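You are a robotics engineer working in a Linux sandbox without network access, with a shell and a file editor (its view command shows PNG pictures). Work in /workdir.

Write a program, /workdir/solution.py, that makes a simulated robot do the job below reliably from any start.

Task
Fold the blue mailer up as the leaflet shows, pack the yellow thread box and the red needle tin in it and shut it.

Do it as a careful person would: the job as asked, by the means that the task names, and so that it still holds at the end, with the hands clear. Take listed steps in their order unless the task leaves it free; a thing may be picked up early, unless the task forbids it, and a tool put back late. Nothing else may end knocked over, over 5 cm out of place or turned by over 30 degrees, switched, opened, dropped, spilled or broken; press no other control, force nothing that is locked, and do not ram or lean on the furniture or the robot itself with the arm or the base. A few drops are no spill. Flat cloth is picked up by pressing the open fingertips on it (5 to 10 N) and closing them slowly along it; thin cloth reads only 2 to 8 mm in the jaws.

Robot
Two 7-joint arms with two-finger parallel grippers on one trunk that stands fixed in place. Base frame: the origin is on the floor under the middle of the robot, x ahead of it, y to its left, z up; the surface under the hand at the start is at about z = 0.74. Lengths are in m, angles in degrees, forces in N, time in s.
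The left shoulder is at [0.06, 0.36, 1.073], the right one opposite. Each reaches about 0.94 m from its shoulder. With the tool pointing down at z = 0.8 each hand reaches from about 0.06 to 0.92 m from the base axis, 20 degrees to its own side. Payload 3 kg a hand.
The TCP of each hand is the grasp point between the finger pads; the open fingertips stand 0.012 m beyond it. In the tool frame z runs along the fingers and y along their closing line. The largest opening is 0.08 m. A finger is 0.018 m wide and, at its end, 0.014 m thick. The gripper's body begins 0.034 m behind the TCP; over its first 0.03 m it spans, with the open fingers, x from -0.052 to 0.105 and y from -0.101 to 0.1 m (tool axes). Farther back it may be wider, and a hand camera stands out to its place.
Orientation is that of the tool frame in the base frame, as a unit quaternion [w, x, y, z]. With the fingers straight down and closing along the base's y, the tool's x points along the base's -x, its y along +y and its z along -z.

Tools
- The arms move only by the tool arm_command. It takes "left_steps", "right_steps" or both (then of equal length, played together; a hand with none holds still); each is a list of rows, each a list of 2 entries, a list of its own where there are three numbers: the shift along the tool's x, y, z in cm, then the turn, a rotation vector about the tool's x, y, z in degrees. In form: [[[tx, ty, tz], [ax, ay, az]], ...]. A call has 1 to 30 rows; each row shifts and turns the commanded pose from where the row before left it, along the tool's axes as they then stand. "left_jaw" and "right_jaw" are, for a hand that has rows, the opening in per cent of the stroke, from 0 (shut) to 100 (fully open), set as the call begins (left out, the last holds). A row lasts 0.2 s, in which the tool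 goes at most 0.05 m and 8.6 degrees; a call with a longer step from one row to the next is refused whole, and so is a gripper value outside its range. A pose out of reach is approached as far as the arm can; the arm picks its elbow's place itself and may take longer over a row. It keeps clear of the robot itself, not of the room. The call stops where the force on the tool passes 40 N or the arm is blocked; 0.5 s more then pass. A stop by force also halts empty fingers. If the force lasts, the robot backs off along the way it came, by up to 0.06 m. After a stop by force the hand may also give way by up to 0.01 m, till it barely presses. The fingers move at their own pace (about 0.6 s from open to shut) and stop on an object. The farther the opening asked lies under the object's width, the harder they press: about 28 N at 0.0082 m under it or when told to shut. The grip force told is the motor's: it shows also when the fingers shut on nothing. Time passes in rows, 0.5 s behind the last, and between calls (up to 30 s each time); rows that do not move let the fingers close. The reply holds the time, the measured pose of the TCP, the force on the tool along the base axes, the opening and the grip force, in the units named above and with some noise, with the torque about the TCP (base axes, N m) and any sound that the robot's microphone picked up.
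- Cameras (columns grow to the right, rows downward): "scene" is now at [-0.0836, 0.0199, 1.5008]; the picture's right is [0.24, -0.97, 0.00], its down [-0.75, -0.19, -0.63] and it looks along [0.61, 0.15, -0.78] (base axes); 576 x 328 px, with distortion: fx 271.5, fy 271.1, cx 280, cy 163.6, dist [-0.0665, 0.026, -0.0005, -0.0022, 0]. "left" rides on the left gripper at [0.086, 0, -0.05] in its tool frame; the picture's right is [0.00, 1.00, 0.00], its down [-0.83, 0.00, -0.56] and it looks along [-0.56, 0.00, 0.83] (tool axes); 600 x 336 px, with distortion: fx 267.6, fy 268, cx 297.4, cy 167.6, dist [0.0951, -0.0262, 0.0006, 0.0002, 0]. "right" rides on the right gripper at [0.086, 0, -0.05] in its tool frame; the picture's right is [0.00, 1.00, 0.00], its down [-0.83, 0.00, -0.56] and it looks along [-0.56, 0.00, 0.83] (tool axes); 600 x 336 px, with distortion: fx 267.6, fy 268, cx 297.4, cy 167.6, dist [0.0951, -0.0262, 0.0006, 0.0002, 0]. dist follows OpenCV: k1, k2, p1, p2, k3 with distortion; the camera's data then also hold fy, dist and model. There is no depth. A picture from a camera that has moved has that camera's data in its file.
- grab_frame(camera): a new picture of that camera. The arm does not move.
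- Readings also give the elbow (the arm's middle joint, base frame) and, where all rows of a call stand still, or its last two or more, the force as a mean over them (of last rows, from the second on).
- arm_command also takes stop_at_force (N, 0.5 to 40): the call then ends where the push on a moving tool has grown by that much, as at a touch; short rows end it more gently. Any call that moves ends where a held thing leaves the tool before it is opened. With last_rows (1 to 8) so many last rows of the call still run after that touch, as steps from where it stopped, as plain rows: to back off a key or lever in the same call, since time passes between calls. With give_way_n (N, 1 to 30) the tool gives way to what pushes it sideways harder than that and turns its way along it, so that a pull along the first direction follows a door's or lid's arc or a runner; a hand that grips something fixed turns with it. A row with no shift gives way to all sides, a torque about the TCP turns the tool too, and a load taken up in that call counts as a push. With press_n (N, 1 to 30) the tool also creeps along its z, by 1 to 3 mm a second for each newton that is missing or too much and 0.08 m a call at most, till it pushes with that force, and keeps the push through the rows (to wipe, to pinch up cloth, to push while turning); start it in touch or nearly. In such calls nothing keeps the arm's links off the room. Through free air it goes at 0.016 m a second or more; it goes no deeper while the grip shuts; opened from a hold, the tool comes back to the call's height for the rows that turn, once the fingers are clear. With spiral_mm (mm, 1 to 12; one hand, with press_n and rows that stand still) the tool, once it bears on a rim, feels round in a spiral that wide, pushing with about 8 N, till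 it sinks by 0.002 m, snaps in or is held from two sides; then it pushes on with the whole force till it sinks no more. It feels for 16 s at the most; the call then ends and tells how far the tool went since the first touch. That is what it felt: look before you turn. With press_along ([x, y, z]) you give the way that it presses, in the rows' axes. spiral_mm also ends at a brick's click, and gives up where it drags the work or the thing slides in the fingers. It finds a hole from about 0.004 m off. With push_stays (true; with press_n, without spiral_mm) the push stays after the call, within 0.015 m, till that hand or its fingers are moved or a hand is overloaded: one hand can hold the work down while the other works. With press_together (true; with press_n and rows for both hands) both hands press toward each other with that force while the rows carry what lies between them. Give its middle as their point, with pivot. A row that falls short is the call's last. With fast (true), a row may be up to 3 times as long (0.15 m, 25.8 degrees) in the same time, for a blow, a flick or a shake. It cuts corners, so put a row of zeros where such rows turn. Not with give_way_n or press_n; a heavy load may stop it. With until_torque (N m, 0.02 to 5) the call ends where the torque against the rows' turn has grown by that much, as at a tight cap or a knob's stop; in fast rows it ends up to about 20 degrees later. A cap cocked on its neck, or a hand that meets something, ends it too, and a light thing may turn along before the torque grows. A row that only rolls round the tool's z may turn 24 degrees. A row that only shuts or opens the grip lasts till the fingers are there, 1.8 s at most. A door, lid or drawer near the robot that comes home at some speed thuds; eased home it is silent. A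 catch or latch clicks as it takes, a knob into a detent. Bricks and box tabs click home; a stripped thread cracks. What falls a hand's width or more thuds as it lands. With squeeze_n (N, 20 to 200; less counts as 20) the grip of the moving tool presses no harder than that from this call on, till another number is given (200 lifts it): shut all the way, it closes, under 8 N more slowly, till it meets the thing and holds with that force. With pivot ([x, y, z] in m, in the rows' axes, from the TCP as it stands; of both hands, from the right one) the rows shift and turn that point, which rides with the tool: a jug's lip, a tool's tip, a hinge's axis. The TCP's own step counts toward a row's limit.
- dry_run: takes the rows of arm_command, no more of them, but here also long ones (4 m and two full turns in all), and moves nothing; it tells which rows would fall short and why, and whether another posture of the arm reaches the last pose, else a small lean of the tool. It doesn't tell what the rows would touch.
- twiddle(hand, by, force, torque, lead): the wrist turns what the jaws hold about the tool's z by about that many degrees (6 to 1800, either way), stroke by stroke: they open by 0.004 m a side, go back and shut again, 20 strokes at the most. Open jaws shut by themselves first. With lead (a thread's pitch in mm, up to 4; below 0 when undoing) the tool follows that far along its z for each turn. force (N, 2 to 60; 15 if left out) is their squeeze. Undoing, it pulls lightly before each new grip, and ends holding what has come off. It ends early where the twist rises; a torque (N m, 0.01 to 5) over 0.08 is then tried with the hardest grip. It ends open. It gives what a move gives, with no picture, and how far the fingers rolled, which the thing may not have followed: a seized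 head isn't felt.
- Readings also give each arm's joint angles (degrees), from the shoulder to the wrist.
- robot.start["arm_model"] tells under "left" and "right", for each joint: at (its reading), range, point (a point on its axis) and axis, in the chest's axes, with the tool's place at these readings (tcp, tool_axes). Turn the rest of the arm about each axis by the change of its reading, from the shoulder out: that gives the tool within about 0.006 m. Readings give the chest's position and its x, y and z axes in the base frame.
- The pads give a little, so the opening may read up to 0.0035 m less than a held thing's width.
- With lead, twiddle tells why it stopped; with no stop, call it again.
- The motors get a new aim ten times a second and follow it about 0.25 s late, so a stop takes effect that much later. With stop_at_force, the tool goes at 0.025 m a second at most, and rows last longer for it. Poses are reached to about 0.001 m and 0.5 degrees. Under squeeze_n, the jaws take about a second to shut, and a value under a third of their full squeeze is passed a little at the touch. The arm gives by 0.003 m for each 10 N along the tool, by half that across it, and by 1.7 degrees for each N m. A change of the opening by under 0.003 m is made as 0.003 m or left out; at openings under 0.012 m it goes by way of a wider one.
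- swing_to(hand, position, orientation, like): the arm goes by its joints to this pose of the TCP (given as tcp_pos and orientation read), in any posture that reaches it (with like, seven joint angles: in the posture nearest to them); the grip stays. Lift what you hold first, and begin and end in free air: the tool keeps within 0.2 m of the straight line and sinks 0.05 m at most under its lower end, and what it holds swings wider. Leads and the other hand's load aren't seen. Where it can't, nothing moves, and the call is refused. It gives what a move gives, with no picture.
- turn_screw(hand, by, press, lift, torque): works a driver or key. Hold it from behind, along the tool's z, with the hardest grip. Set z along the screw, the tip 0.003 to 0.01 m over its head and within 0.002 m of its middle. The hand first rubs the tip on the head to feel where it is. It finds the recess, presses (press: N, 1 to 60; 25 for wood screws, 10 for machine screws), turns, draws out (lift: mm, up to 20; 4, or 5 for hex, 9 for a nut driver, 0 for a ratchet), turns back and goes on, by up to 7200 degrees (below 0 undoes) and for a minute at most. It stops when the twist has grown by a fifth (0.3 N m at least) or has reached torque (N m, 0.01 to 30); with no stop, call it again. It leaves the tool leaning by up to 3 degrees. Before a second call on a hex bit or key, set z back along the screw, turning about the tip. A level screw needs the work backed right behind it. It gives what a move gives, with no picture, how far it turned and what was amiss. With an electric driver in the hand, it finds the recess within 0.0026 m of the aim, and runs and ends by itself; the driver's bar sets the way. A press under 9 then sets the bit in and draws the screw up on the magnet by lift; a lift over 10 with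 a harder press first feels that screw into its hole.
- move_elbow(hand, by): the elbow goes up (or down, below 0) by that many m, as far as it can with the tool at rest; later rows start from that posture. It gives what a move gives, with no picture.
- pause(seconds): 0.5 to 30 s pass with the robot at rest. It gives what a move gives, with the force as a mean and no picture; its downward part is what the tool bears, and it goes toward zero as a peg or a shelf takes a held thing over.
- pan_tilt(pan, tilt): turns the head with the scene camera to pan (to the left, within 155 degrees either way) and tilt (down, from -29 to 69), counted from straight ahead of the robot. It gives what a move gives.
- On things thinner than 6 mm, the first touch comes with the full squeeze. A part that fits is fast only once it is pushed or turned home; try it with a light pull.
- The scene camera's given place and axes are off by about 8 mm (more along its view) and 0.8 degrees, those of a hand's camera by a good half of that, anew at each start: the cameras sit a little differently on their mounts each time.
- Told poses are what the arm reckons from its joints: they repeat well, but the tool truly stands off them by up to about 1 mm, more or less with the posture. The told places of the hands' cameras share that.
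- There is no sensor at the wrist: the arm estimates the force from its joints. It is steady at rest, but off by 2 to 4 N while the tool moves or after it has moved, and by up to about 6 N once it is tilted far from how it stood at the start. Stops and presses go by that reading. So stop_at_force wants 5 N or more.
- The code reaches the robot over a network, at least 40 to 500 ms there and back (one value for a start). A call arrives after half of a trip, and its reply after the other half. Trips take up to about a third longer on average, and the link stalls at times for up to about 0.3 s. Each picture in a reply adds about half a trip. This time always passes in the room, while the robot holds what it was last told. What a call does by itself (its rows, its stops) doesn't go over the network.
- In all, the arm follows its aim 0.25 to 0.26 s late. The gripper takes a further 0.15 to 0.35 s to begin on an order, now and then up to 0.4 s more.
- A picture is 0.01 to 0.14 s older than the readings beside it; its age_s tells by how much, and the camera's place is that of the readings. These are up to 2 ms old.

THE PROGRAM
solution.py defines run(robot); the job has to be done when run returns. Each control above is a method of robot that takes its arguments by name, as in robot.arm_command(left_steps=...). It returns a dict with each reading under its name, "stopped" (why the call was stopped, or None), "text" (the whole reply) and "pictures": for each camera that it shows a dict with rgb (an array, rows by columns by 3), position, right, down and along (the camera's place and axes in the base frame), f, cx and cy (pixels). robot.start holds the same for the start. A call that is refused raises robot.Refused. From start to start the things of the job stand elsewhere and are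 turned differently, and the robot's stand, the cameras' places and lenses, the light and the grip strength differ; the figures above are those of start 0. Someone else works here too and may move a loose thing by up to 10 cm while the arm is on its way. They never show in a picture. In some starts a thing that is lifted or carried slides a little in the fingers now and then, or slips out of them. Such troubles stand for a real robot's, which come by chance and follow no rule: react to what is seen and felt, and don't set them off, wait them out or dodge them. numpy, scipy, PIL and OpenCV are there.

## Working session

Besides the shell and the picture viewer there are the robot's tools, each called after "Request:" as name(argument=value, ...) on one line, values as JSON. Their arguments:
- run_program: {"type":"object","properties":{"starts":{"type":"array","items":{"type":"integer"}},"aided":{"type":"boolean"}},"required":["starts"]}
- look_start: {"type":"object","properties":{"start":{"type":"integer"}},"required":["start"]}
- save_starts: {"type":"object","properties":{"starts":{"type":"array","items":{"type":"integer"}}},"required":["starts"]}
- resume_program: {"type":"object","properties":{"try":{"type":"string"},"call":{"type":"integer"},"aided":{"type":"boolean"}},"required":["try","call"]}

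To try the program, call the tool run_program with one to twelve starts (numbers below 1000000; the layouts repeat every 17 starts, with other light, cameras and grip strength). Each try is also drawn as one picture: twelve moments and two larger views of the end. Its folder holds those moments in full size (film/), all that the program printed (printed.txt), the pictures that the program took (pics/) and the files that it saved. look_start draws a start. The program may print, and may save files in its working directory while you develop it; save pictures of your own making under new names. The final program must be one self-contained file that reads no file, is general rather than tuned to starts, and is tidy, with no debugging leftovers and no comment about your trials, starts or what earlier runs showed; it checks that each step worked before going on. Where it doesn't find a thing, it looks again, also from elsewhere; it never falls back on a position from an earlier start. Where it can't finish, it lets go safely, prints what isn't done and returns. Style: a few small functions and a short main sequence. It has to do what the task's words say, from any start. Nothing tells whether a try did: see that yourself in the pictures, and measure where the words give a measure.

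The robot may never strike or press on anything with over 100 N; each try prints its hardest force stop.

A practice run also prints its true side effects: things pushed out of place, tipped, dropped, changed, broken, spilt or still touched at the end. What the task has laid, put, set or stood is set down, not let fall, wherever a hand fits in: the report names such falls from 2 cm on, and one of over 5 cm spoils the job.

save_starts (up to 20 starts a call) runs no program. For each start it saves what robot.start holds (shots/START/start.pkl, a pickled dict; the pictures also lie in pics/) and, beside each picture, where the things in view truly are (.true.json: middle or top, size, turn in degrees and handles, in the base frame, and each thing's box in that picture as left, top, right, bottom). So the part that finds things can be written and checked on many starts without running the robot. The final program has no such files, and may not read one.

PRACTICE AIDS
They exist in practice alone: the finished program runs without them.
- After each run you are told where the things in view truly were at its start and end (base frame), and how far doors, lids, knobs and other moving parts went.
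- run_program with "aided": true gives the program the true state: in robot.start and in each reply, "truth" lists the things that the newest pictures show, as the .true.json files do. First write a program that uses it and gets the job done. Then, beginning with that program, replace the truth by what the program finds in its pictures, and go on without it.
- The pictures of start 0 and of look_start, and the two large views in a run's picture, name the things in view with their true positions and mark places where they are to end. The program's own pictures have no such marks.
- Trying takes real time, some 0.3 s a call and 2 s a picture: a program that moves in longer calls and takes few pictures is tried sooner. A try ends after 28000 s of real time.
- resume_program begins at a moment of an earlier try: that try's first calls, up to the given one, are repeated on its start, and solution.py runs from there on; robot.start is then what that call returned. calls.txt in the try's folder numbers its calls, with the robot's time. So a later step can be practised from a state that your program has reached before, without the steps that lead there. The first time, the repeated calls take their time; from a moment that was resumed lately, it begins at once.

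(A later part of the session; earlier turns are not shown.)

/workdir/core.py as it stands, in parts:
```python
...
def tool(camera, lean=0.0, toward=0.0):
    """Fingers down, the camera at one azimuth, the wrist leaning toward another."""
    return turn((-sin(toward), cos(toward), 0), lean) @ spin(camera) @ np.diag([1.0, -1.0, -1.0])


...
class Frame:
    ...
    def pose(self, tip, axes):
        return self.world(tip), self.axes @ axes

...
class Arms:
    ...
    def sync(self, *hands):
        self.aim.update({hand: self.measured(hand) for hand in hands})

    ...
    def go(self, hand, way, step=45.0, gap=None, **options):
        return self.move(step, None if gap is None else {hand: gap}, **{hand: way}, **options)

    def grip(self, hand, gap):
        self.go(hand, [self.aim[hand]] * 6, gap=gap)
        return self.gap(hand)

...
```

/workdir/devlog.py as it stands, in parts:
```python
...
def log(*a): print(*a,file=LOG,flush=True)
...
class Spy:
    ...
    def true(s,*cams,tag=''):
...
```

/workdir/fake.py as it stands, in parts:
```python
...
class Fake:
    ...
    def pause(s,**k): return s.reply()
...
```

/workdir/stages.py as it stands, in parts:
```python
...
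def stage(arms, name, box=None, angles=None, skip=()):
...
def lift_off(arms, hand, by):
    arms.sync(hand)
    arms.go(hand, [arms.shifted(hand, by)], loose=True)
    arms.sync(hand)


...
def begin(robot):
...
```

Request:
resume_program(try="035_start8", call=20, aided=true)

```text
start 8: the program ran to its end; ended at 195 s after 81 calls; force stops 0; side effects: mend box left inner is still touched; picture: runs/037_start8/film.png
truly, at the start (base frame, m): blue mailer middle [0.589, -0.159, 0.741], turned 85.0 degrees; yellow thread box middle [0.545, 0.286, 0.754], turned 113.0 degrees; blue mailer inside top [0.585, -0.159, 0.743], turned 85.0 degrees; red needle tin middle [0.626, 0.325, 0.753], turned 120.0 degrees; mailer leaflet middle [0.328, 0.241, 0.873], turned 93.0 degrees; blue mailer front wall middle [0.681, -0.166, 0.741], turned to 0.0 degrees (shut 90.0, open 0.0); blue mailer back wall middle [0.496, -0.152, 0.741], turned to -0.0 degrees (shut 90.0, open 0.0); blue mailer left outer wall middle [0.578, -0.289, 0.741], turned to 0.0 degrees (shut 90.0, open 0.0); blue mailer left front ear middle [0.67, -0.288, 0.741], turned to -0.0 degrees (shut 90.0, open 0.0); blue mailer right outer wall middle [0.599, -0.029, 0.741], turned to 0.0 degrees (shut 90.0, open 0.0); blue mailer left wall top middle [0.576, -0.323, 0.741], turned to 0.0 degrees (shut 90.0, open 0.0); blue mailer left back ear middle [0.488, -0.274, 0.741], turned to 0.0 degrees (shut 90.0, open 0.0); posting tray middle [0.586, 0.305, 0.746], turned 116.0 degrees; blue mailer right front ear middle [0.69, -0.044, 0.741], turned to -0.0 degrees (shut 90.0, open 0.0); blue mailer right back ear middle [0.507, -0.03, 0.741], turned to 0.0 degrees (shut 90.0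, open 0.0); blue mailer right wall top middle [0.602, 0.005, 0.741], turned to 0.0 degrees (shut 90.0, open 0.0)
truly, at the end (base frame, m): blue mailer middle [0.528, -0.159, 0.741], turned 89.0 degrees; yellow thread box middle [0.545, 0.286, 0.754], turned 113.0 degrees; blue mailer inside top [0.524, -0.159, 0.743], turned 89.0 degrees; red needle tin middle [0.626, 0.325, 0.753], turned 120.0 degrees; blue mailer left inner wall middle [0.527, -0.234, 0.781], turned to 60.3 degrees (shut 90.0, open 0.0); blue mailer left outer wall middle [0.527, -0.259, 0.773], turned to 87.7 degrees (shut 90.0, open 0.0); blue mailer left front ear middle [0.563, -0.255, 0.774], turned to 89.2 degrees (shut 90.0, open 0.0); blue mailer left wall top middle [0.527, -0.256, 0.805], turned to 83.6 degrees (shut 90.0, open 0.0); blue mailer front wall middle [0.592, -0.16, 0.773], turned to 85.6 degrees (shut 90.0, open 0.0); blue mailer left back ear middle [0.441, -0.254, 0.774], turned to 87.3 degrees (shut 90.0, open 0.0); blue mailer back wall middle [0.436, -0.157, 0.748], turned to 11.2 degrees (shut 90.0, open 0.0); blue mailer right front ear middle [0.597, -0.038, 0.771], turned to -5.0 degrees (shut 90.0, open 0.0); blue mailer right outer wall middle [0.531, -0.029, 0.742], turned to 0.1 degrees (shut 90.0, open 0.0); blue mailer right wall top middle [0.531, 0.006, 0.742], turned to 0.0 degrees (shut 90.0, open 0.0); blue mailer right back ear middle [0.439, -0.035, 0.747], turned to 0.1 degrees (shut 90.0, open 0.0); blue mailer right inner wall middle [0.532, 0.04, 0.742], turned to -0.0 degrees (shut 90.0, open 0.0)
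truly, parts that move: blue mailer front wall turns from 90 (shut) to 0 (open) degrees: 0 at the start, 0 to 142.3 on the way, 85.6 at the end; blue mailer back wall turns from 90 (shut) to 0 (open) degrees: -0 at the start, -0 to 38.3 on the way, 11.2 at the end; blue mailer left outer wall turns from 90 (shut) to 0 (open) degrees: 0 at the start, 0 to 90.6 on the way, 87.7 at the end; blue mailer left front ear turns from 90 (shut) to 0 (open) degrees: -0 at the start, -16.8 to 151.7 on the way, 89.2 at the end; blue mailer right outer wall turns from 90 (shut) to 0 (open) degrees: 0 at the start, 0 to 1.4 on the way, 0.1 at the end; blue mailer left wall top turns from 90 (shut) to 0 (open) degrees: 0 at the start, -3.3 to 97.7 on the way, 83.6 at the end; blue mailer left back ear turns from 90 (shut) to 0 (open) degrees: 0 at the start, 0 to 90.2 on the way, 87.3 at the end; blue mailer right front ear turns from 90 (shut) to 0 (open) degrees: -0 at the start, -16.8 to -0 on the way, -5 at the end
```

```bash
cd /workdir; cat $(ls -d runs/* | tail -1)/log.txt
```

```text
  1 TRUE look [ 588. -162.    2.] dyaw -5 tilt 0 F=90 fe-=-5 fe+=-5
== slide
  2   54s L -34.2,271.1,310.0 f-0,-1,-0 g80.0 
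  3   56s R 5.5,-42.4,32.7 f1,1,-3 g2.9 
  4 TRUE look [-60.6   3.7   2. ] dyaw 5 tilt 0 F=90 fe-=-5 fe+=-5
== handover
  5   59s L 61.3,85.0,93.6 f-1,0,2 g49.9 
  6   60s L 61.6,61.4,33.0 f-1,-1,1 g49.9 
  7   63s L 61.5,61.5,33.2 f-2,-1,1 g2.9 
gap 2.9
  8   65s R 62.2,-51.7,32.7 f1,1,-1 g39.8 
  9   68s R 90.9,-179.1,150.7 f1,-0,0 g39.8 
 10 TRUE look [1. 0. 2.] dyaw 0 tilt 0 F=90 fe-=-5 fe+=-5
== to wing
 11   76s R -177.1,-175.9,20.9 f1,-0,1 g0.0 
== lift
 12   78s L 25.6,61.5,161.5 f0,-1,-1 g2.9 
 13 TRUE  [-20.   0. 109.] dyaw 0 tilt 23 F=88 fe+=-5
 14   80s R -178.4,-116.2,20.9 f1,-5,-2 g0.0 
 15 TRUE  [-20.   3. 109.] dyaw -1 tilt 21 F=89 fe+=-5 W-=3
 16   83s L 60.9,60.7,33.0 f-2,-0,3 g2.9 
 17 TRUE  [-1.  1. 12.] dyaw 0 tilt 9 F=99 fe+=-5 W-=4
== swing
 18   85s R -156.5,-114.8,81.4 f0,-1,-2 g0.0 
 19 TRUE  [ 5.  0. 29.] dyaw 0 tilt 26 F=115 fe+=-5 W-=4
 20   88s R -99.3,-114.7,119.6 f-3,-2,-1 g0.0 
 21 TRUE  [12.  0. 40.] dyaw 1 tilt 37 F=126 B=5 fe+=-5 W-=5
 22   90s L 64.5,64.7,33.3 f5,6,1 g4.0 R -38.9,-116.5,124.7 f-5,-5,6 g0.0 
 23 TRUE  [22. -2. 35.] dyaw 7 tilt 33 F=123 B=38 Lid=-2 fe+=-5
 25  104s R -156.4,-115.4,81.9 f2,-2,-1 g0.0 
 26  106s R -156.4,-185.4,82.6 f1,-1,1 g0.0 
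 27 TRUE  [0. 0. 3.] dyaw 0 tilt 1 F=90 B=12 fe-=-5 fe+=-5 be-=28
== to ears
 28  109s R 125.6,-194.8,51.3 f0,-0,-0 g69.9 
== fe
 29  110s R 131.3,-135.8,29.0 f1,-2,-1 g69.9 
 30  117s R 84.3,-76.0,20.1 f0,-1,0 g70.1 
 31  119s R 84.3,-76.0,20.1 f0,-1,0 g70.1 
 32 TRUE  [1. 0. 3.] dyaw 1 tilt 1 F=90 B=13 fe-=152 fe+=-5 be-=28
 33  121s R 63.6,-174.8,29.3 f1,0,-0 g69.9 
 34 TRUE  [0. 0. 3.] dyaw 0 tilt 1 F=90 B=13 fe-=87 fe+=-5 be-=28
== be
 35  124s R -68.6,-136.5,29.0 f1,-2,-2 g69.9 
 36  130s R -14.9,-76.9,20.4 f4,-3,1 g69.4 
 37  133s R -14.9,-76.9,20.4 f4,-3,1 g69.4 
 38 TRUE  [-5.  3.  2.] dyaw -2 tilt 0 F=88 B=4 fe-=140 fe+=-5 be-=84
 39  135s R -0.4,-175.7,29.9 f0,1,-0 g69.9 
 40 TRUE  [0. 1. 2.] dyaw 0 tilt 0 F=90 B=8 fe-=87 fe+=-5 be-=46
== under
 41  137s R 36.4,-245.3,11.9 f0,1,2 g0.0 
 42  139s L 46.4,61.0,68.2 f0,-1,0 g2.9 
 43  141s R 36.0,-210.4,25.4 f-1,-2,0 g0.0 
 44  143s L 61.7,60.7,33.6 f-2,-0,4 g2.9 
 45 TRUE  [0. 1. 2.] dyaw 0 tilt 0 F=89 B=12 fe-=87 fe+=-5 be-=46 O-=13 T-=7 I-=6
 46  147s L 62.5,65.2,33.8 f-1,7,3 g2.9 R 37.5,-141.4,49.2 f-2,-18,18 g0.0 
SHORT 13.00556169737942
 47  151s L 62.7,64.7,33.1 f-1,7,2 g2.9 R 34.2,-100.2,41.0 f1,-11,0 g0.0 
 48 TRUE  [1. 5. 2.] dyaw 0 tilt 0 F=90 B=12 fe-=96 fe+=-5 be-=90 O-=91
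 49  153s R 32.8,-215.5,32.8 f1,1,-1 g0.0 
SHORT 12.080379406111511
 50 TRUE  [0. 0. 2.] dyaw 0 tilt 0 F=90 B=12 fe-=87 fe+=-5 be-=50 O-=46
== curl
 51  160s R 10.1,-265.2,111.9 f2,0,0 g65.5 
 52  163s R 10.9,-266.1,65.6 f-0,0,-0 g65.5 
 53  170s R 9.6,-83.3,76.9 f2,-0,2 g65.4 
 54 TRUE  [-1.  1.  2.] dyaw 0 tilt 0 F=90 B=11 fe-=90 fe+=-5 be-=90 O-=90 T-=73 I-=11
== release
 55  172s L 61.1,60.7,33.5 f-0,0,0 g39.9 
 56  175s L -130.3,109.8,105.7 f-1,-1,3 g80.0 
 57 TRUE  [-2.  4.  1.] dyaw 0 tilt 0 F=85 B=11 fe-=89 be-=87 O-=87 T-=77 I-=9
== up
 58  178s L -66.8,109.7,139.0 f-1,-1,1 g80.0 
 59 TRUE  [-2.  4.  1.] dyaw 0 tilt 0 F=85 B=11 fe-=89 fe+=-5 be-=87 O-=87 T-=78 I-=9
 60  179s L -23.1,109.4,145.0 f-2,-1,2 g80.0 
 61 TRUE  [-2.  4.  1.] dyaw 0 tilt 0 F=85 B=11 fe-=89 fe+=-5 be-=86 O-=87 T-=78 I-=9
 62  181s L -9.2,108.4,144.2 f-3,-0,1 g80.0 
 63 TRUE  [-2.  4.  1.] dyaw 0 tilt 0 F=85 B=11 fe-=89 fe+=-5 be-=86 O-=87 T-=78 I-=9
== roll
 64  182s R 9.8,-83.2,65.8 f0,0,2 g65.5 
 65 TRUE  [-2.  5.  1.] dyaw 0 tilt 0 F=85 B=11 fe-=89 fe+=-5 be-=86 O-=86 T-=90 I-=9
 66  184s R 9.8,-85.3,54.4 f-1,2,3 g65.5 
 67 TRUE  [-2.  5.  1.] dyaw 0 tilt 0 F=85 B=11 fe-=89 fe+=-5 be-=86 O-=86 T-=90 I-=26
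 68  185s R 10.0,-87.5,46.0 f-1,1,3 g65.7 
 69 TRUE  [-2.  5.  1.] dyaw 0 tilt 0 F=86 B=11 fe-=89 fe+=-5 be-=87 O-=87 T-=89 I-=37
 70  186s R 10.3,-85.1,37.6 f-0,1,2 g45.7 
 71 TRUE  [-1. -4.  1.] dyaw -1 tilt 0 F=86 B=11 fe-=89 fe+=-5 be-=88 O-=88 T-=97 I-=37
 72  188s R 10.8,-90.4,33.1 f0,2,3 g26.2 
 73 TRUE  [-1. -2.  1.] dyaw -1 tilt 0 F=86 B=11 fe-=90 fe+=-5 be-=88 O-=89 T-=98 I-=57
 74  190s R 10.1,-95.5,32.8 f0,1,-0 g20.8 
 75 TRUE  [-1. -5.  2.] dyaw -1 tilt 0 F=86 B=11 fe-=89 fe+=-5 be-=89 O-=89 T-=95 I-=67
 76  192s R 10.7,-94.3,33.3 f-0,1,1 g18.6 
 77 TRUE  [-1. -4.  2.] dyaw -1 tilt 0 F=86 B=11 fe-=90 fe+=-5 be-=90 O-=90 T-=86 I-=78
 78 TRUE  [-1. -4.  2.] dyaw -1 tilt 0 F=86 B=11 fe-=90 fe+=-5 be-=90 O-=90 T-=86 I-=78
 79  195s R 10.3,-95.2,32.7 f0,2,0 g49.6 
 81 TRUE  [-1. -6.  1.] dyaw -1 tilt 0 F=86 B=11 fe-=89 fe+=-5 be-=87 O-=88 T-=84 I-=60
```

```bash
cd /workdir
python3 - <<'E'
import cv2,numpy as np
ims=[cv2.resize(cv2.imread(f'runs/037_start8/{f}.png'),None,fx=1.6,fy=1.6,interpolation=cv2.INTER_CUBIC) for f in ('s078_right','s081_left')]
cv2.imwrite('pics/a.png',np.vstack(ims))
E
sed -n 90,97p runs/037_start8/calls.txt
```

```text
90 186.2 s arm_command
91 186.4 s grab_frame
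92 187.5 s arm_command
93 187.6 s grab_frame
94 189.8 s arm_command
95 189.9 s grab_frame
96 192.2 s arm_command
97 192.4 s grab_frame
```

View /workdir/pics/a.png

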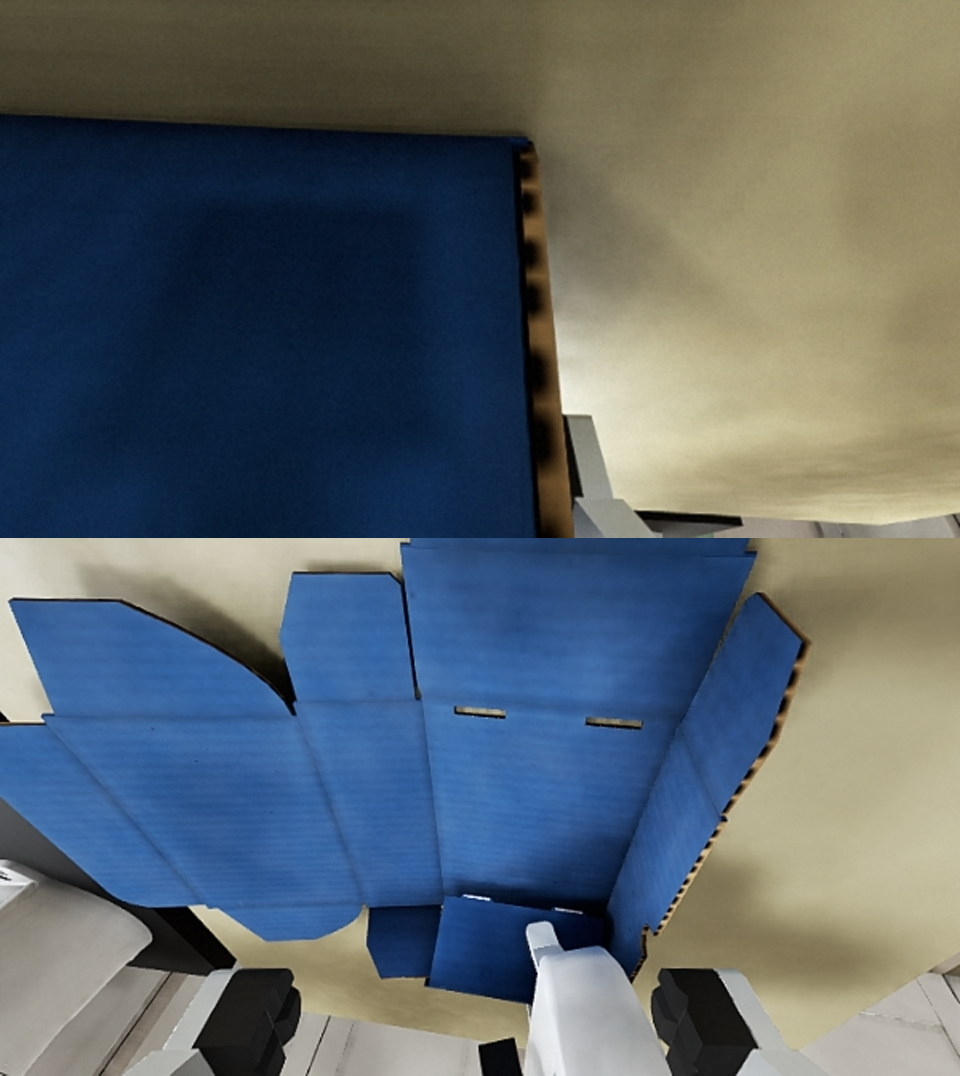

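```bash
cd /workdir; cat > exp.py <<'E'


def run(robot):
    robot, arms, look, box, L = begin(robot)
    stage(arms, 'click', box)
    at = lambda w, z, lean=0, u=0: box.pose((u, -(95 + w), z), tool(0, lean, 0))
    arms.go('right', [arms.aim['right']] * 15); robot.true(); log(arms.state['right_finger_force'])
    arms.go('right', [arms.aim['right']] * 4, gap=28)
    arms.go('right', [at(-4, 26), at(-4, 22)], step=5); robot.true()
    arms.go('right', [at(-4, 22)] * 10, gap=0); robot.true(); log(arms.state['right_finger_force'])
    arms.go('right', [at(-1, 22)] * 10); robot.true(); log(arms.state['right_finger_force'])
    log(arms.heard[-600:])
    arms.grip('right', 50); robot.true('left')
E
cat core.py devlog.py stages.py exp.py > solution.py
```

```text
(no output)
```

Request:
resume_program(try="037_start8", call=96, aided=true)

```text
start 8: the program ran to its end; ended at 210 s after 12 calls; force stops 0; side effects: mend box left roll is still touched; picture: runs/038_start8/film.png
truly, at the start (base frame, m): blue mailer middle [0.589, -0.159, 0.741], turned 85.0 degrees; yellow thread box middle [0.545, 0.286, 0.754], turned 113.0 degrees; blue mailer inside top [0.585, -0.159, 0.743], turned 85.0 degrees; red needle tin middle [0.626, 0.325, 0.753], turned 120.0 degrees; mailer leaflet middle [0.328, 0.241, 0.873], turned 93.0 degrees; blue mailer front wall middle [0.681, -0.166, 0.741], turned to 0.0 degrees (shut 90.0, open 0.0); blue mailer back wall middle [0.496, -0.152, 0.741], turned to -0.0 degrees (shut 90.0, open 0.0); blue mailer left outer wall middle [0.578, -0.289, 0.741], turned to 0.0 degrees (shut 90.0, open 0.0); blue mailer left front ear middle [0.67, -0.288, 0.741], turned to -0.0 degrees (shut 90.0, open 0.0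); blue mailer right outer wall middle [0.599, -0.029, 0.741], turned to 0.0 degrees (shut 90.0, open 0.0); blue mailer left wall top middle [0.576, -0.323, 0.741], turned to 0.0 degrees (shut 90.0, open 0.0); blue mailer left back ear middle [0.488, -0.274, 0.741], turned to 0.0 degrees (shut 90.0, open 0.0); posting tray middle [0.586, 0.305, 0.746], turned 116.0 degrees; blue mailer right front ear middle [0.69, -0.044, 0.741], turned to -0.0 degrees (shut 90.0, open 0.0); blue mailer right back ear middle [0.507, -0.03, 0.741], turned to 0.0 degrees (shut 90.0, open 0.0); blue mailer right wall top middle [0.602, 0.005, 0.741], turned to 0.0 degrees (shut 90.0, open 0.0)
truly, at the end (base frame, m): blue mailer middle [0.517, -0.156, 0.742], turned 89.0 degrees; yellow thread box middle [0.545, 0.286, 0.754], turned 113.0 degrees; blue mailer inside top [0.513, -0.156, 0.743], turned 89.0 degrees; red needle tin middle [0.626, 0.325, 0.753], turned 120.0 degrees; blue mailer left outer wall middle [0.515, -0.254, 0.773], turned to 89.8 degrees (shut 90.0, open 0.0); blue mailer left inner wall middle [0.515, -0.247, 0.776], turned to 109.1 degrees (shut 90.0, open 0.0); blue mailer left front ear middle [0.551, -0.252, 0.774], turned to 89.5 degrees (shut 90.0, open 0.0); blue mailer left wall top middle [0.515, -0.251, 0.806], turned to 69.6 degrees (shut 90.0, open 0.0); blue mailer left back ear middle [0.429, -0.249, 0.774], turned to 89.4 degrees (shut 90.0, open 0.0); blue mailer front wall middle [0.581, -0.157, 0.773], turned to 85.1 degrees (shut 90.0, open 0.0); blue mailer right front ear middle [0.586, -0.035, 0.772], turned to -5.0 degrees (shut 90.0, open 0.0); blue mailer back wall middle [0.424, -0.154, 0.747], turned to 11.0 degrees (shut 90.0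, open 0.0); blue mailer right outer wall middle [0.519, -0.026, 0.742], turned to 0.0 degrees (shut 90.0, open 0.0); blue mailer right wall top middle [0.52, 0.009, 0.742], turned to -0.0 degrees (shut 90.0, open 0.0); blue mailer right back ear middle [0.428, -0.032, 0.747], turned to 0.1 degrees (shut 90.0, open 0.0); blue mailer right inner wall middle [0.521, 0.043, 0.742], turned to 0.0 degrees (shut 90.0, open 0.0)
truly, parts that move: blue mailer front wall turns from 90 (shut) to 0 (open) degrees: 0 at the start, 0 to 126.4 on the way, 85.1 at the end; blue mailer back wall turns from 90 (shut) to 0 (open) degrees: -0 at the start, -0 to 38.3 on the way, 11 at the end; blue mailer left outer wall turns from 90 (shut) to 0 (open) degrees: 0 at the start, 0 to 90.6 on the way, 89.8 at the end; blue mailer left front ear turns from 90 (shut) to 0 (open) degrees: -0 at the start, -5 to 151.7 on the way, 89.5 at the end; blue mailer right outer wall turns from 90 (shut) to 0 (open) degrees: 0 at the start, 0 to 1.4 on the way, 0 at the end; blue mailer left wall top turns from 90 (shut) to 0 (open) degrees: 0 at the start, -3.3 to 97.7 on the way, 69.6 at the end; blue mailer left back ear turns from 90 (shut) to 0 (open) degrees: 0 at the start, 0 to 90.2 on the way, 89.4 at the end; blue mailer right front ear turns from 90 (shut) to 0 (open) degrees: -0 at the start, -5 to -0 on the way, -5 at the end
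```

```bash
cd /workdir; cat $(ls -d runs/* | tail -1)/log.txt
```

```text
  1 TRUE look [ 528. -157.    2.] dyaw -1 tilt 0 F=86 B=11 fe-=90 fe+=-5 be-=90 O-=90 T-=86 I-=78
== click
  2  196s R 13.3,-90.4,33.2 f-0,1,0 g18.3 
  3 TRUE  [0. 0. 2.] dyaw 0 tilt 0 F=86 B=11 fe-=90 fe+=-5 be-=90 O-=90 T-=85 I-=80
23.3
  4  199s R 12.9,-90.8,32.3 f-0,2,-2 g27.9 
  5  200s R -0.6,-91.8,21.7 f1,1,0 g27.9 
  6 TRUE  [-6.9 -4.1  1. ] dyaw -3 tilt 0 F=86 B=11 fe-=89 fe+=-5 be-=88 O-=89 T-=89 I-=71
  7  204s R -0.6,-91.7,22.3 f1,0,0 g9.2 
  8 TRUE  [-11.1   3.8   2. ] dyaw 0 tilt 0 F=85 B=11 fe-=90 fe+=-5 be-=90 O-=90 T-=70 I-=110
26.8
  9  207s R -0.5,-94.7,22.1 f0,1,2 g9.2 
 10 TRUE  [-11.    0.8   2. ] dyaw 0 tilt 0 F=85 B=11 fe-=90 fe+=-5 be-=90 O-=90 T-=71 I-=109
27.2
9, 43.2, -51.1]
left_elbow: [0.2718, 0.3001, 1.3139]
right_tcp_pos: [0.5258, -0.2515, 0.7741]
right_orientation: [0.007, 1.0, -0.01, 0.001]
right_wrist_force: [0.4, 1.1, 1.5]
right_mean force: [0.15, 1.4, 1.38]
right_torque: [-0.16, 0.02, 0.04]
right_finger_gap: 0.0092
right_finger_force: 27.2
right_joint angles: [-6.2, 25.6, 15.6, 138.7, -24.6, 18.2, -147.4]
right_elbow: [0.2692, -0.3601, 1.3241]
right joints allow a turn about the tool's z of: [330.0, -90.0]
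chest position: [-0.0, -0.0, 1.073]
chest axes: [[1.0, 0.0, 0.0001], [0.0, 1.0, 0.0], [-0.0001, 0.0, 1.0]]
head pan, tilt: [-0.4, 48.3]
 11  210s R -0.7,-94.8,22.4 f1,1,-1 g50.3 
 12 TRUE  [-11.    0.8   2. ] dyaw 0 tilt 0 F=85 B=11 fe-=90 fe+=-5 be-=89 O-=90 T-=70 I-=109
```

```bash
cd /workdir; cat > exp.py <<'E'


def run(robot):
    robot, arms, look, box, L = begin(robot)
    stage(arms, 'press', box)
    arms.go('right', [arms.aim['right']] * 5, gap=13); robot.true()
    for n in (8, 16, 25):
        arms.go('right', [arms.aim['right']] * 8, press_n=n); robot.true()
    arms.sync('right')
    log([k for k in arms.state])
    arms.go('right', [arms.aim['right']] * 8, gap=0); robot.true()
    arms.grip('right', 50); lift_off(arms, 'right', (0, 0, 60)); robot.true('left')
    robot.pause(seconds=10); robot.true('right')
E
cat core.py devlog.py stages.py exp.py > solution.py
```

```text
(no output)
```

Request:
resume_program(try="038_start8", call=106, aided=true)

```text
start 8: the program ran to its end; ended at 235 s after 16 calls; force stops 0; side effects: none; picture: runs/039_start8/film.png
truly, at the start (base frame, m): blue mailer middle [0.589, -0.159, 0.741], turned 85.0 degrees; yellow thread box middle [0.545, 0.286, 0.754], turned 113.0 degrees; blue mailer inside top [0.585, -0.159, 0.743], turned 85.0 degrees; red needle tin middle [0.626, 0.325, 0.753], turned 120.0 degrees; mailer leaflet middle [0.328, 0.241, 0.873], turned 93.0 degrees; blue mailer front wall middle [0.681, -0.166, 0.741], turned to 0.0 degrees (shut 90.0, open 0.0); blue mailer back wall middle [0.496, -0.152, 0.741], turned to -0.0 degrees (shut 90.0, open 0.0); blue mailer left outer wall middle [0.578, -0.289, 0.741], turned to 0.0 degrees (shut 90.0, open 0.0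); blue mailer left front ear middle [0.67, -0.288, 0.741], turned to -0.0 degrees (shut 90.0, open 0.0); blue mailer right outer wall middle [0.599, -0.029, 0.741], turned to 0.0 degrees (shut 90.0, open 0.0); blue mailer left wall top middle [0.576, -0.323, 0.741], turned to 0.0 degrees (shut 90.0, open 0.0); blue mailer left back ear middle [0.488, -0.274, 0.741], turned to 0.0 degrees (shut 90.0, open 0.0); posting tray middle [0.586, 0.305, 0.746], turned 116.0 degrees; blue mailer right front ear middle [0.69, -0.044, 0.741], turned to -0.0 degrees (shut 90.0, open 0.0); blue mailer right back ear middle [0.507, -0.03, 0.741], turned to 0.0 degrees (shut 90.0, open 0.0); blue mailer right wall top middle [0.602, 0.005, 0.741], turned to 0.0 degrees (shut 90.0, open 0.0)
truly, at the end (base frame, m): blue mailer middle [0.516, -0.155, 0.753], turned 89.0 degrees; yellow thread box middle [0.545, 0.286, 0.754], turned 113.0 degrees; blue mailer inside top [0.511, -0.155, 0.754], turned 89.0 degrees; red needle tin middle [0.626, 0.325, 0.753], turned 120.0 degrees; blue mailer left wall top middle [0.502, -0.251, 0.815], turned to 79.6 degrees (shut 90.0, open 0.0); blue mailer left front ear middle [0.544, -0.251, 0.792], turned to 89.5 degrees (shut 90.0, open 0.0); blue mailer left inner wall middle [0.508, -0.247, 0.785], turned to 99.7 degrees (shut 90.0, open 0.0); blue mailer left outer wall middle [0.508, -0.254, 0.784], turned to 89.6 degrees (shut 90.0, open 0.0); blue mailer front wall middle [0.573, -0.156, 0.795], turned to 85.0 degrees (shut 90.0, open 0.0); blue mailer left back ear middle [0.424, -0.249, 0.769], turned to 89.2 degrees (shut 90.0, open 0.0); blue mailer right front ear middle [0.577, -0.034, 0.795], turned to -5.0 degrees (shut 90.0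, open 0.0); blue mailer right outer wall middle [0.517, -0.025, 0.753], turned to 0.2 degrees (shut 90.0, open 0.0); blue mailer right wall top middle [0.518, 0.009, 0.753], turned to -0.0 degrees (shut 90.0, open 0.0); blue mailer back wall middle [0.423, -0.154, 0.742], turned to 11.1 degrees (shut 90.0, open 0.0); blue mailer right inner wall middle [0.518, 0.044, 0.753], turned to -0.0 degrees (shut 90.0, open 0.0); blue mailer right back ear middle [0.427, -0.032, 0.742], turned to 0.1 degrees (shut 90.0, open 0.0)
truly, parts that move: blue mailer front wall turns from 90 (shut) to 0 (open) degrees: 0 at the start, 0 to 85.7 on the way, 85 at the end; blue mailer back wall turns from 90 (shut) to 0 (open) degrees: -0 at the start, -0 to 11.2 on the way, 11.1 at the end; blue mailer left outer wall turns from 90 (shut) to 0 (open) degrees: 0 at the start, 0 to 90.3 on the way, 89.6 at the end; blue mailer left front ear turns from 90 (shut) to 0 (open) degrees: -0 at the start, -0 to 89.8 on the way, 89.5 at the end; blue mailer right outer wall turns from 90 (shut) to 0 (open) degrees: 0 at the start, 0 to 0.2 on the way, 0.2 at the end; blue mailer left wall top turns from 90 (shut) to 0 (open) degrees: 0 at the start, 0 to 88.9 on the way, 79.6 at the end; blue mailer left back ear turns from 90 (shut) to 0 (open) degrees: 0 at the start, 0 to 89.9 on the way, 89.2 at the end; blue mailer right front ear turns from 90 (shut) to 0 (open) degrees: -0 at the start, -5 to -0 on the way, -5 at the end
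```

```bash
cd /workdir; cat $(ls -d runs/* | tail -1)/log.txt
```

```text
  1 TRUE look [ 517. -156.    2.] dyaw -1 tilt 0 F=85 B=11 fe-=90 fe+=-5 be-=90 O-=90 T-=71 I-=109
== press
  2  209s R 10.3,-95.2,22.3 f1,1,-1 g13.2 
  3 TRUE  [0. 0. 1.] dyaw 0 tilt 0 F=85 B=11 fe-=90 fe+=-5 be-=89 O-=90 T-=70 I-=109
  4  212s R 10.4,-95.6,22.3 f-2,1,6 g13.2 
  5 TRUE  [0. 0. 1.] dyaw 0 tilt 0 F=85 B=11 fe-=90 fe+=-5 be-=89 O-=90 T-=70 I-=109
  6  214s R 10.5,-95.4,22.3 f-6,0,16 g13.2 
  7 TRUE  [0. 0. 1.] dyaw 0 tilt 0 F=85 B=11 fe-=90 fe+=-5 be-=89 O-=90 T-=70 I-=109
  8  217s R 10.7,-95.3,22.2 f-9,-1,24 g13.2 
  9 TRUE  [0. 0. 1.] dyaw 0 tilt 0 F=85 B=11 fe-=90 fe+=-5 be-=89 O-=90 T-=70 I-=108
['stopped', 'text', 'time_s', 'left_tcp_pos', 'left_orientation', 'left_wrist_force', 'left_mean force', 'left_torque', 'left_finger_gap', 'left_finger_force', 'left_joint angles', 'left_elbow', 'right_tcp_pos', 'right_orientation', 'right_wrist_force', 'right_mean force', 'right_torque', 'right_finger_gap', 'right_finger_force', 'right_joint angles', 'right_elbow', "right joints allow a turn about the tool's z of", 'chest position', 'chest axes', 'head pan, tilt', 'truth', 'pictures']
 10  220s R 11.6,-95.1,21.4 f-5,1,21 g9.3 
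 11 TRUE  [0. 0. 1.] dyaw 0 tilt 0 F=85 B=11 fe-=90 fe+=-5 be-=90 O-=90 T-=78 I-=102
 12  223s R 11.6,-95.1,21.3 f0,1,-1 g49.3 
 13  224s R 10.3,-95.4,71.7 f-0,-0,-2 g49.3 
 14 TRUE  [-1.  1. 13.] dyaw 0 tilt 11 F=85 B=11 fe-=90 fe+=-5 be-=89 O-=90 T-=80 I-=100
 16 TRUE  [-1.  1. 13.] dyaw 0 tilt 11 F=85 B=11 fe-=90 fe+=-5 be-=89 O-=90 T-=80 I-=100
```

```bash
cd /workdir; python3 - <<'E'
import cv2,numpy as np
a=cv2.imread('runs/039_start8/s014_left.png')[200:336,220:420]
b=cv2.imread('runs/038_start8/s012_left.png')[200:336,220:420]
c=cv2.imread('runs/037_start8/s081_left.png')[200:336,220:420]
d=cv2.imread('runs/039_start8/s016_right.png')[100:336,130:477]
f=lambda x:cv2.resize(np.clip(255*(x/255.)**0.7,0,255).astype(np.uint8),(700,476),interpolation=cv2.INTER_CUBIC)
cv2.imwrite('pics/a.png',np.vstack([np.hstack([f(c),f(b)]),np.hstack([f(a),f(d)])]))
E
grep -ril "click" runs/03[789]*/ | head; ls runs/039_start8 runs/039_start8/pics | head -40
```

```text
runs/038_start8/log.txt
runs/038_start8/solution.py
runs/039_start8:
calls.txt
film
film.png
joints.txt
log.txt
pics
printed.txt
s001_scene.png
s003_scene.png
s005_scene.png
s007_scene.png
s009_scene.png
s011_scene.png
s014_left.png
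s016_right.png
solution.py

runs/039_start8/pics:
135_scene.json
135_scene.png
136_scene.json
136_scene.png
138_scene.json
138_scene.png
140_scene.json
140_scene.png
142_scene.json
142_scene.png
144_scene.json
144_scene.png
146_scene.json
146_scene.png
149_left.json
149_left.png
152_right.json
152_right.png
```

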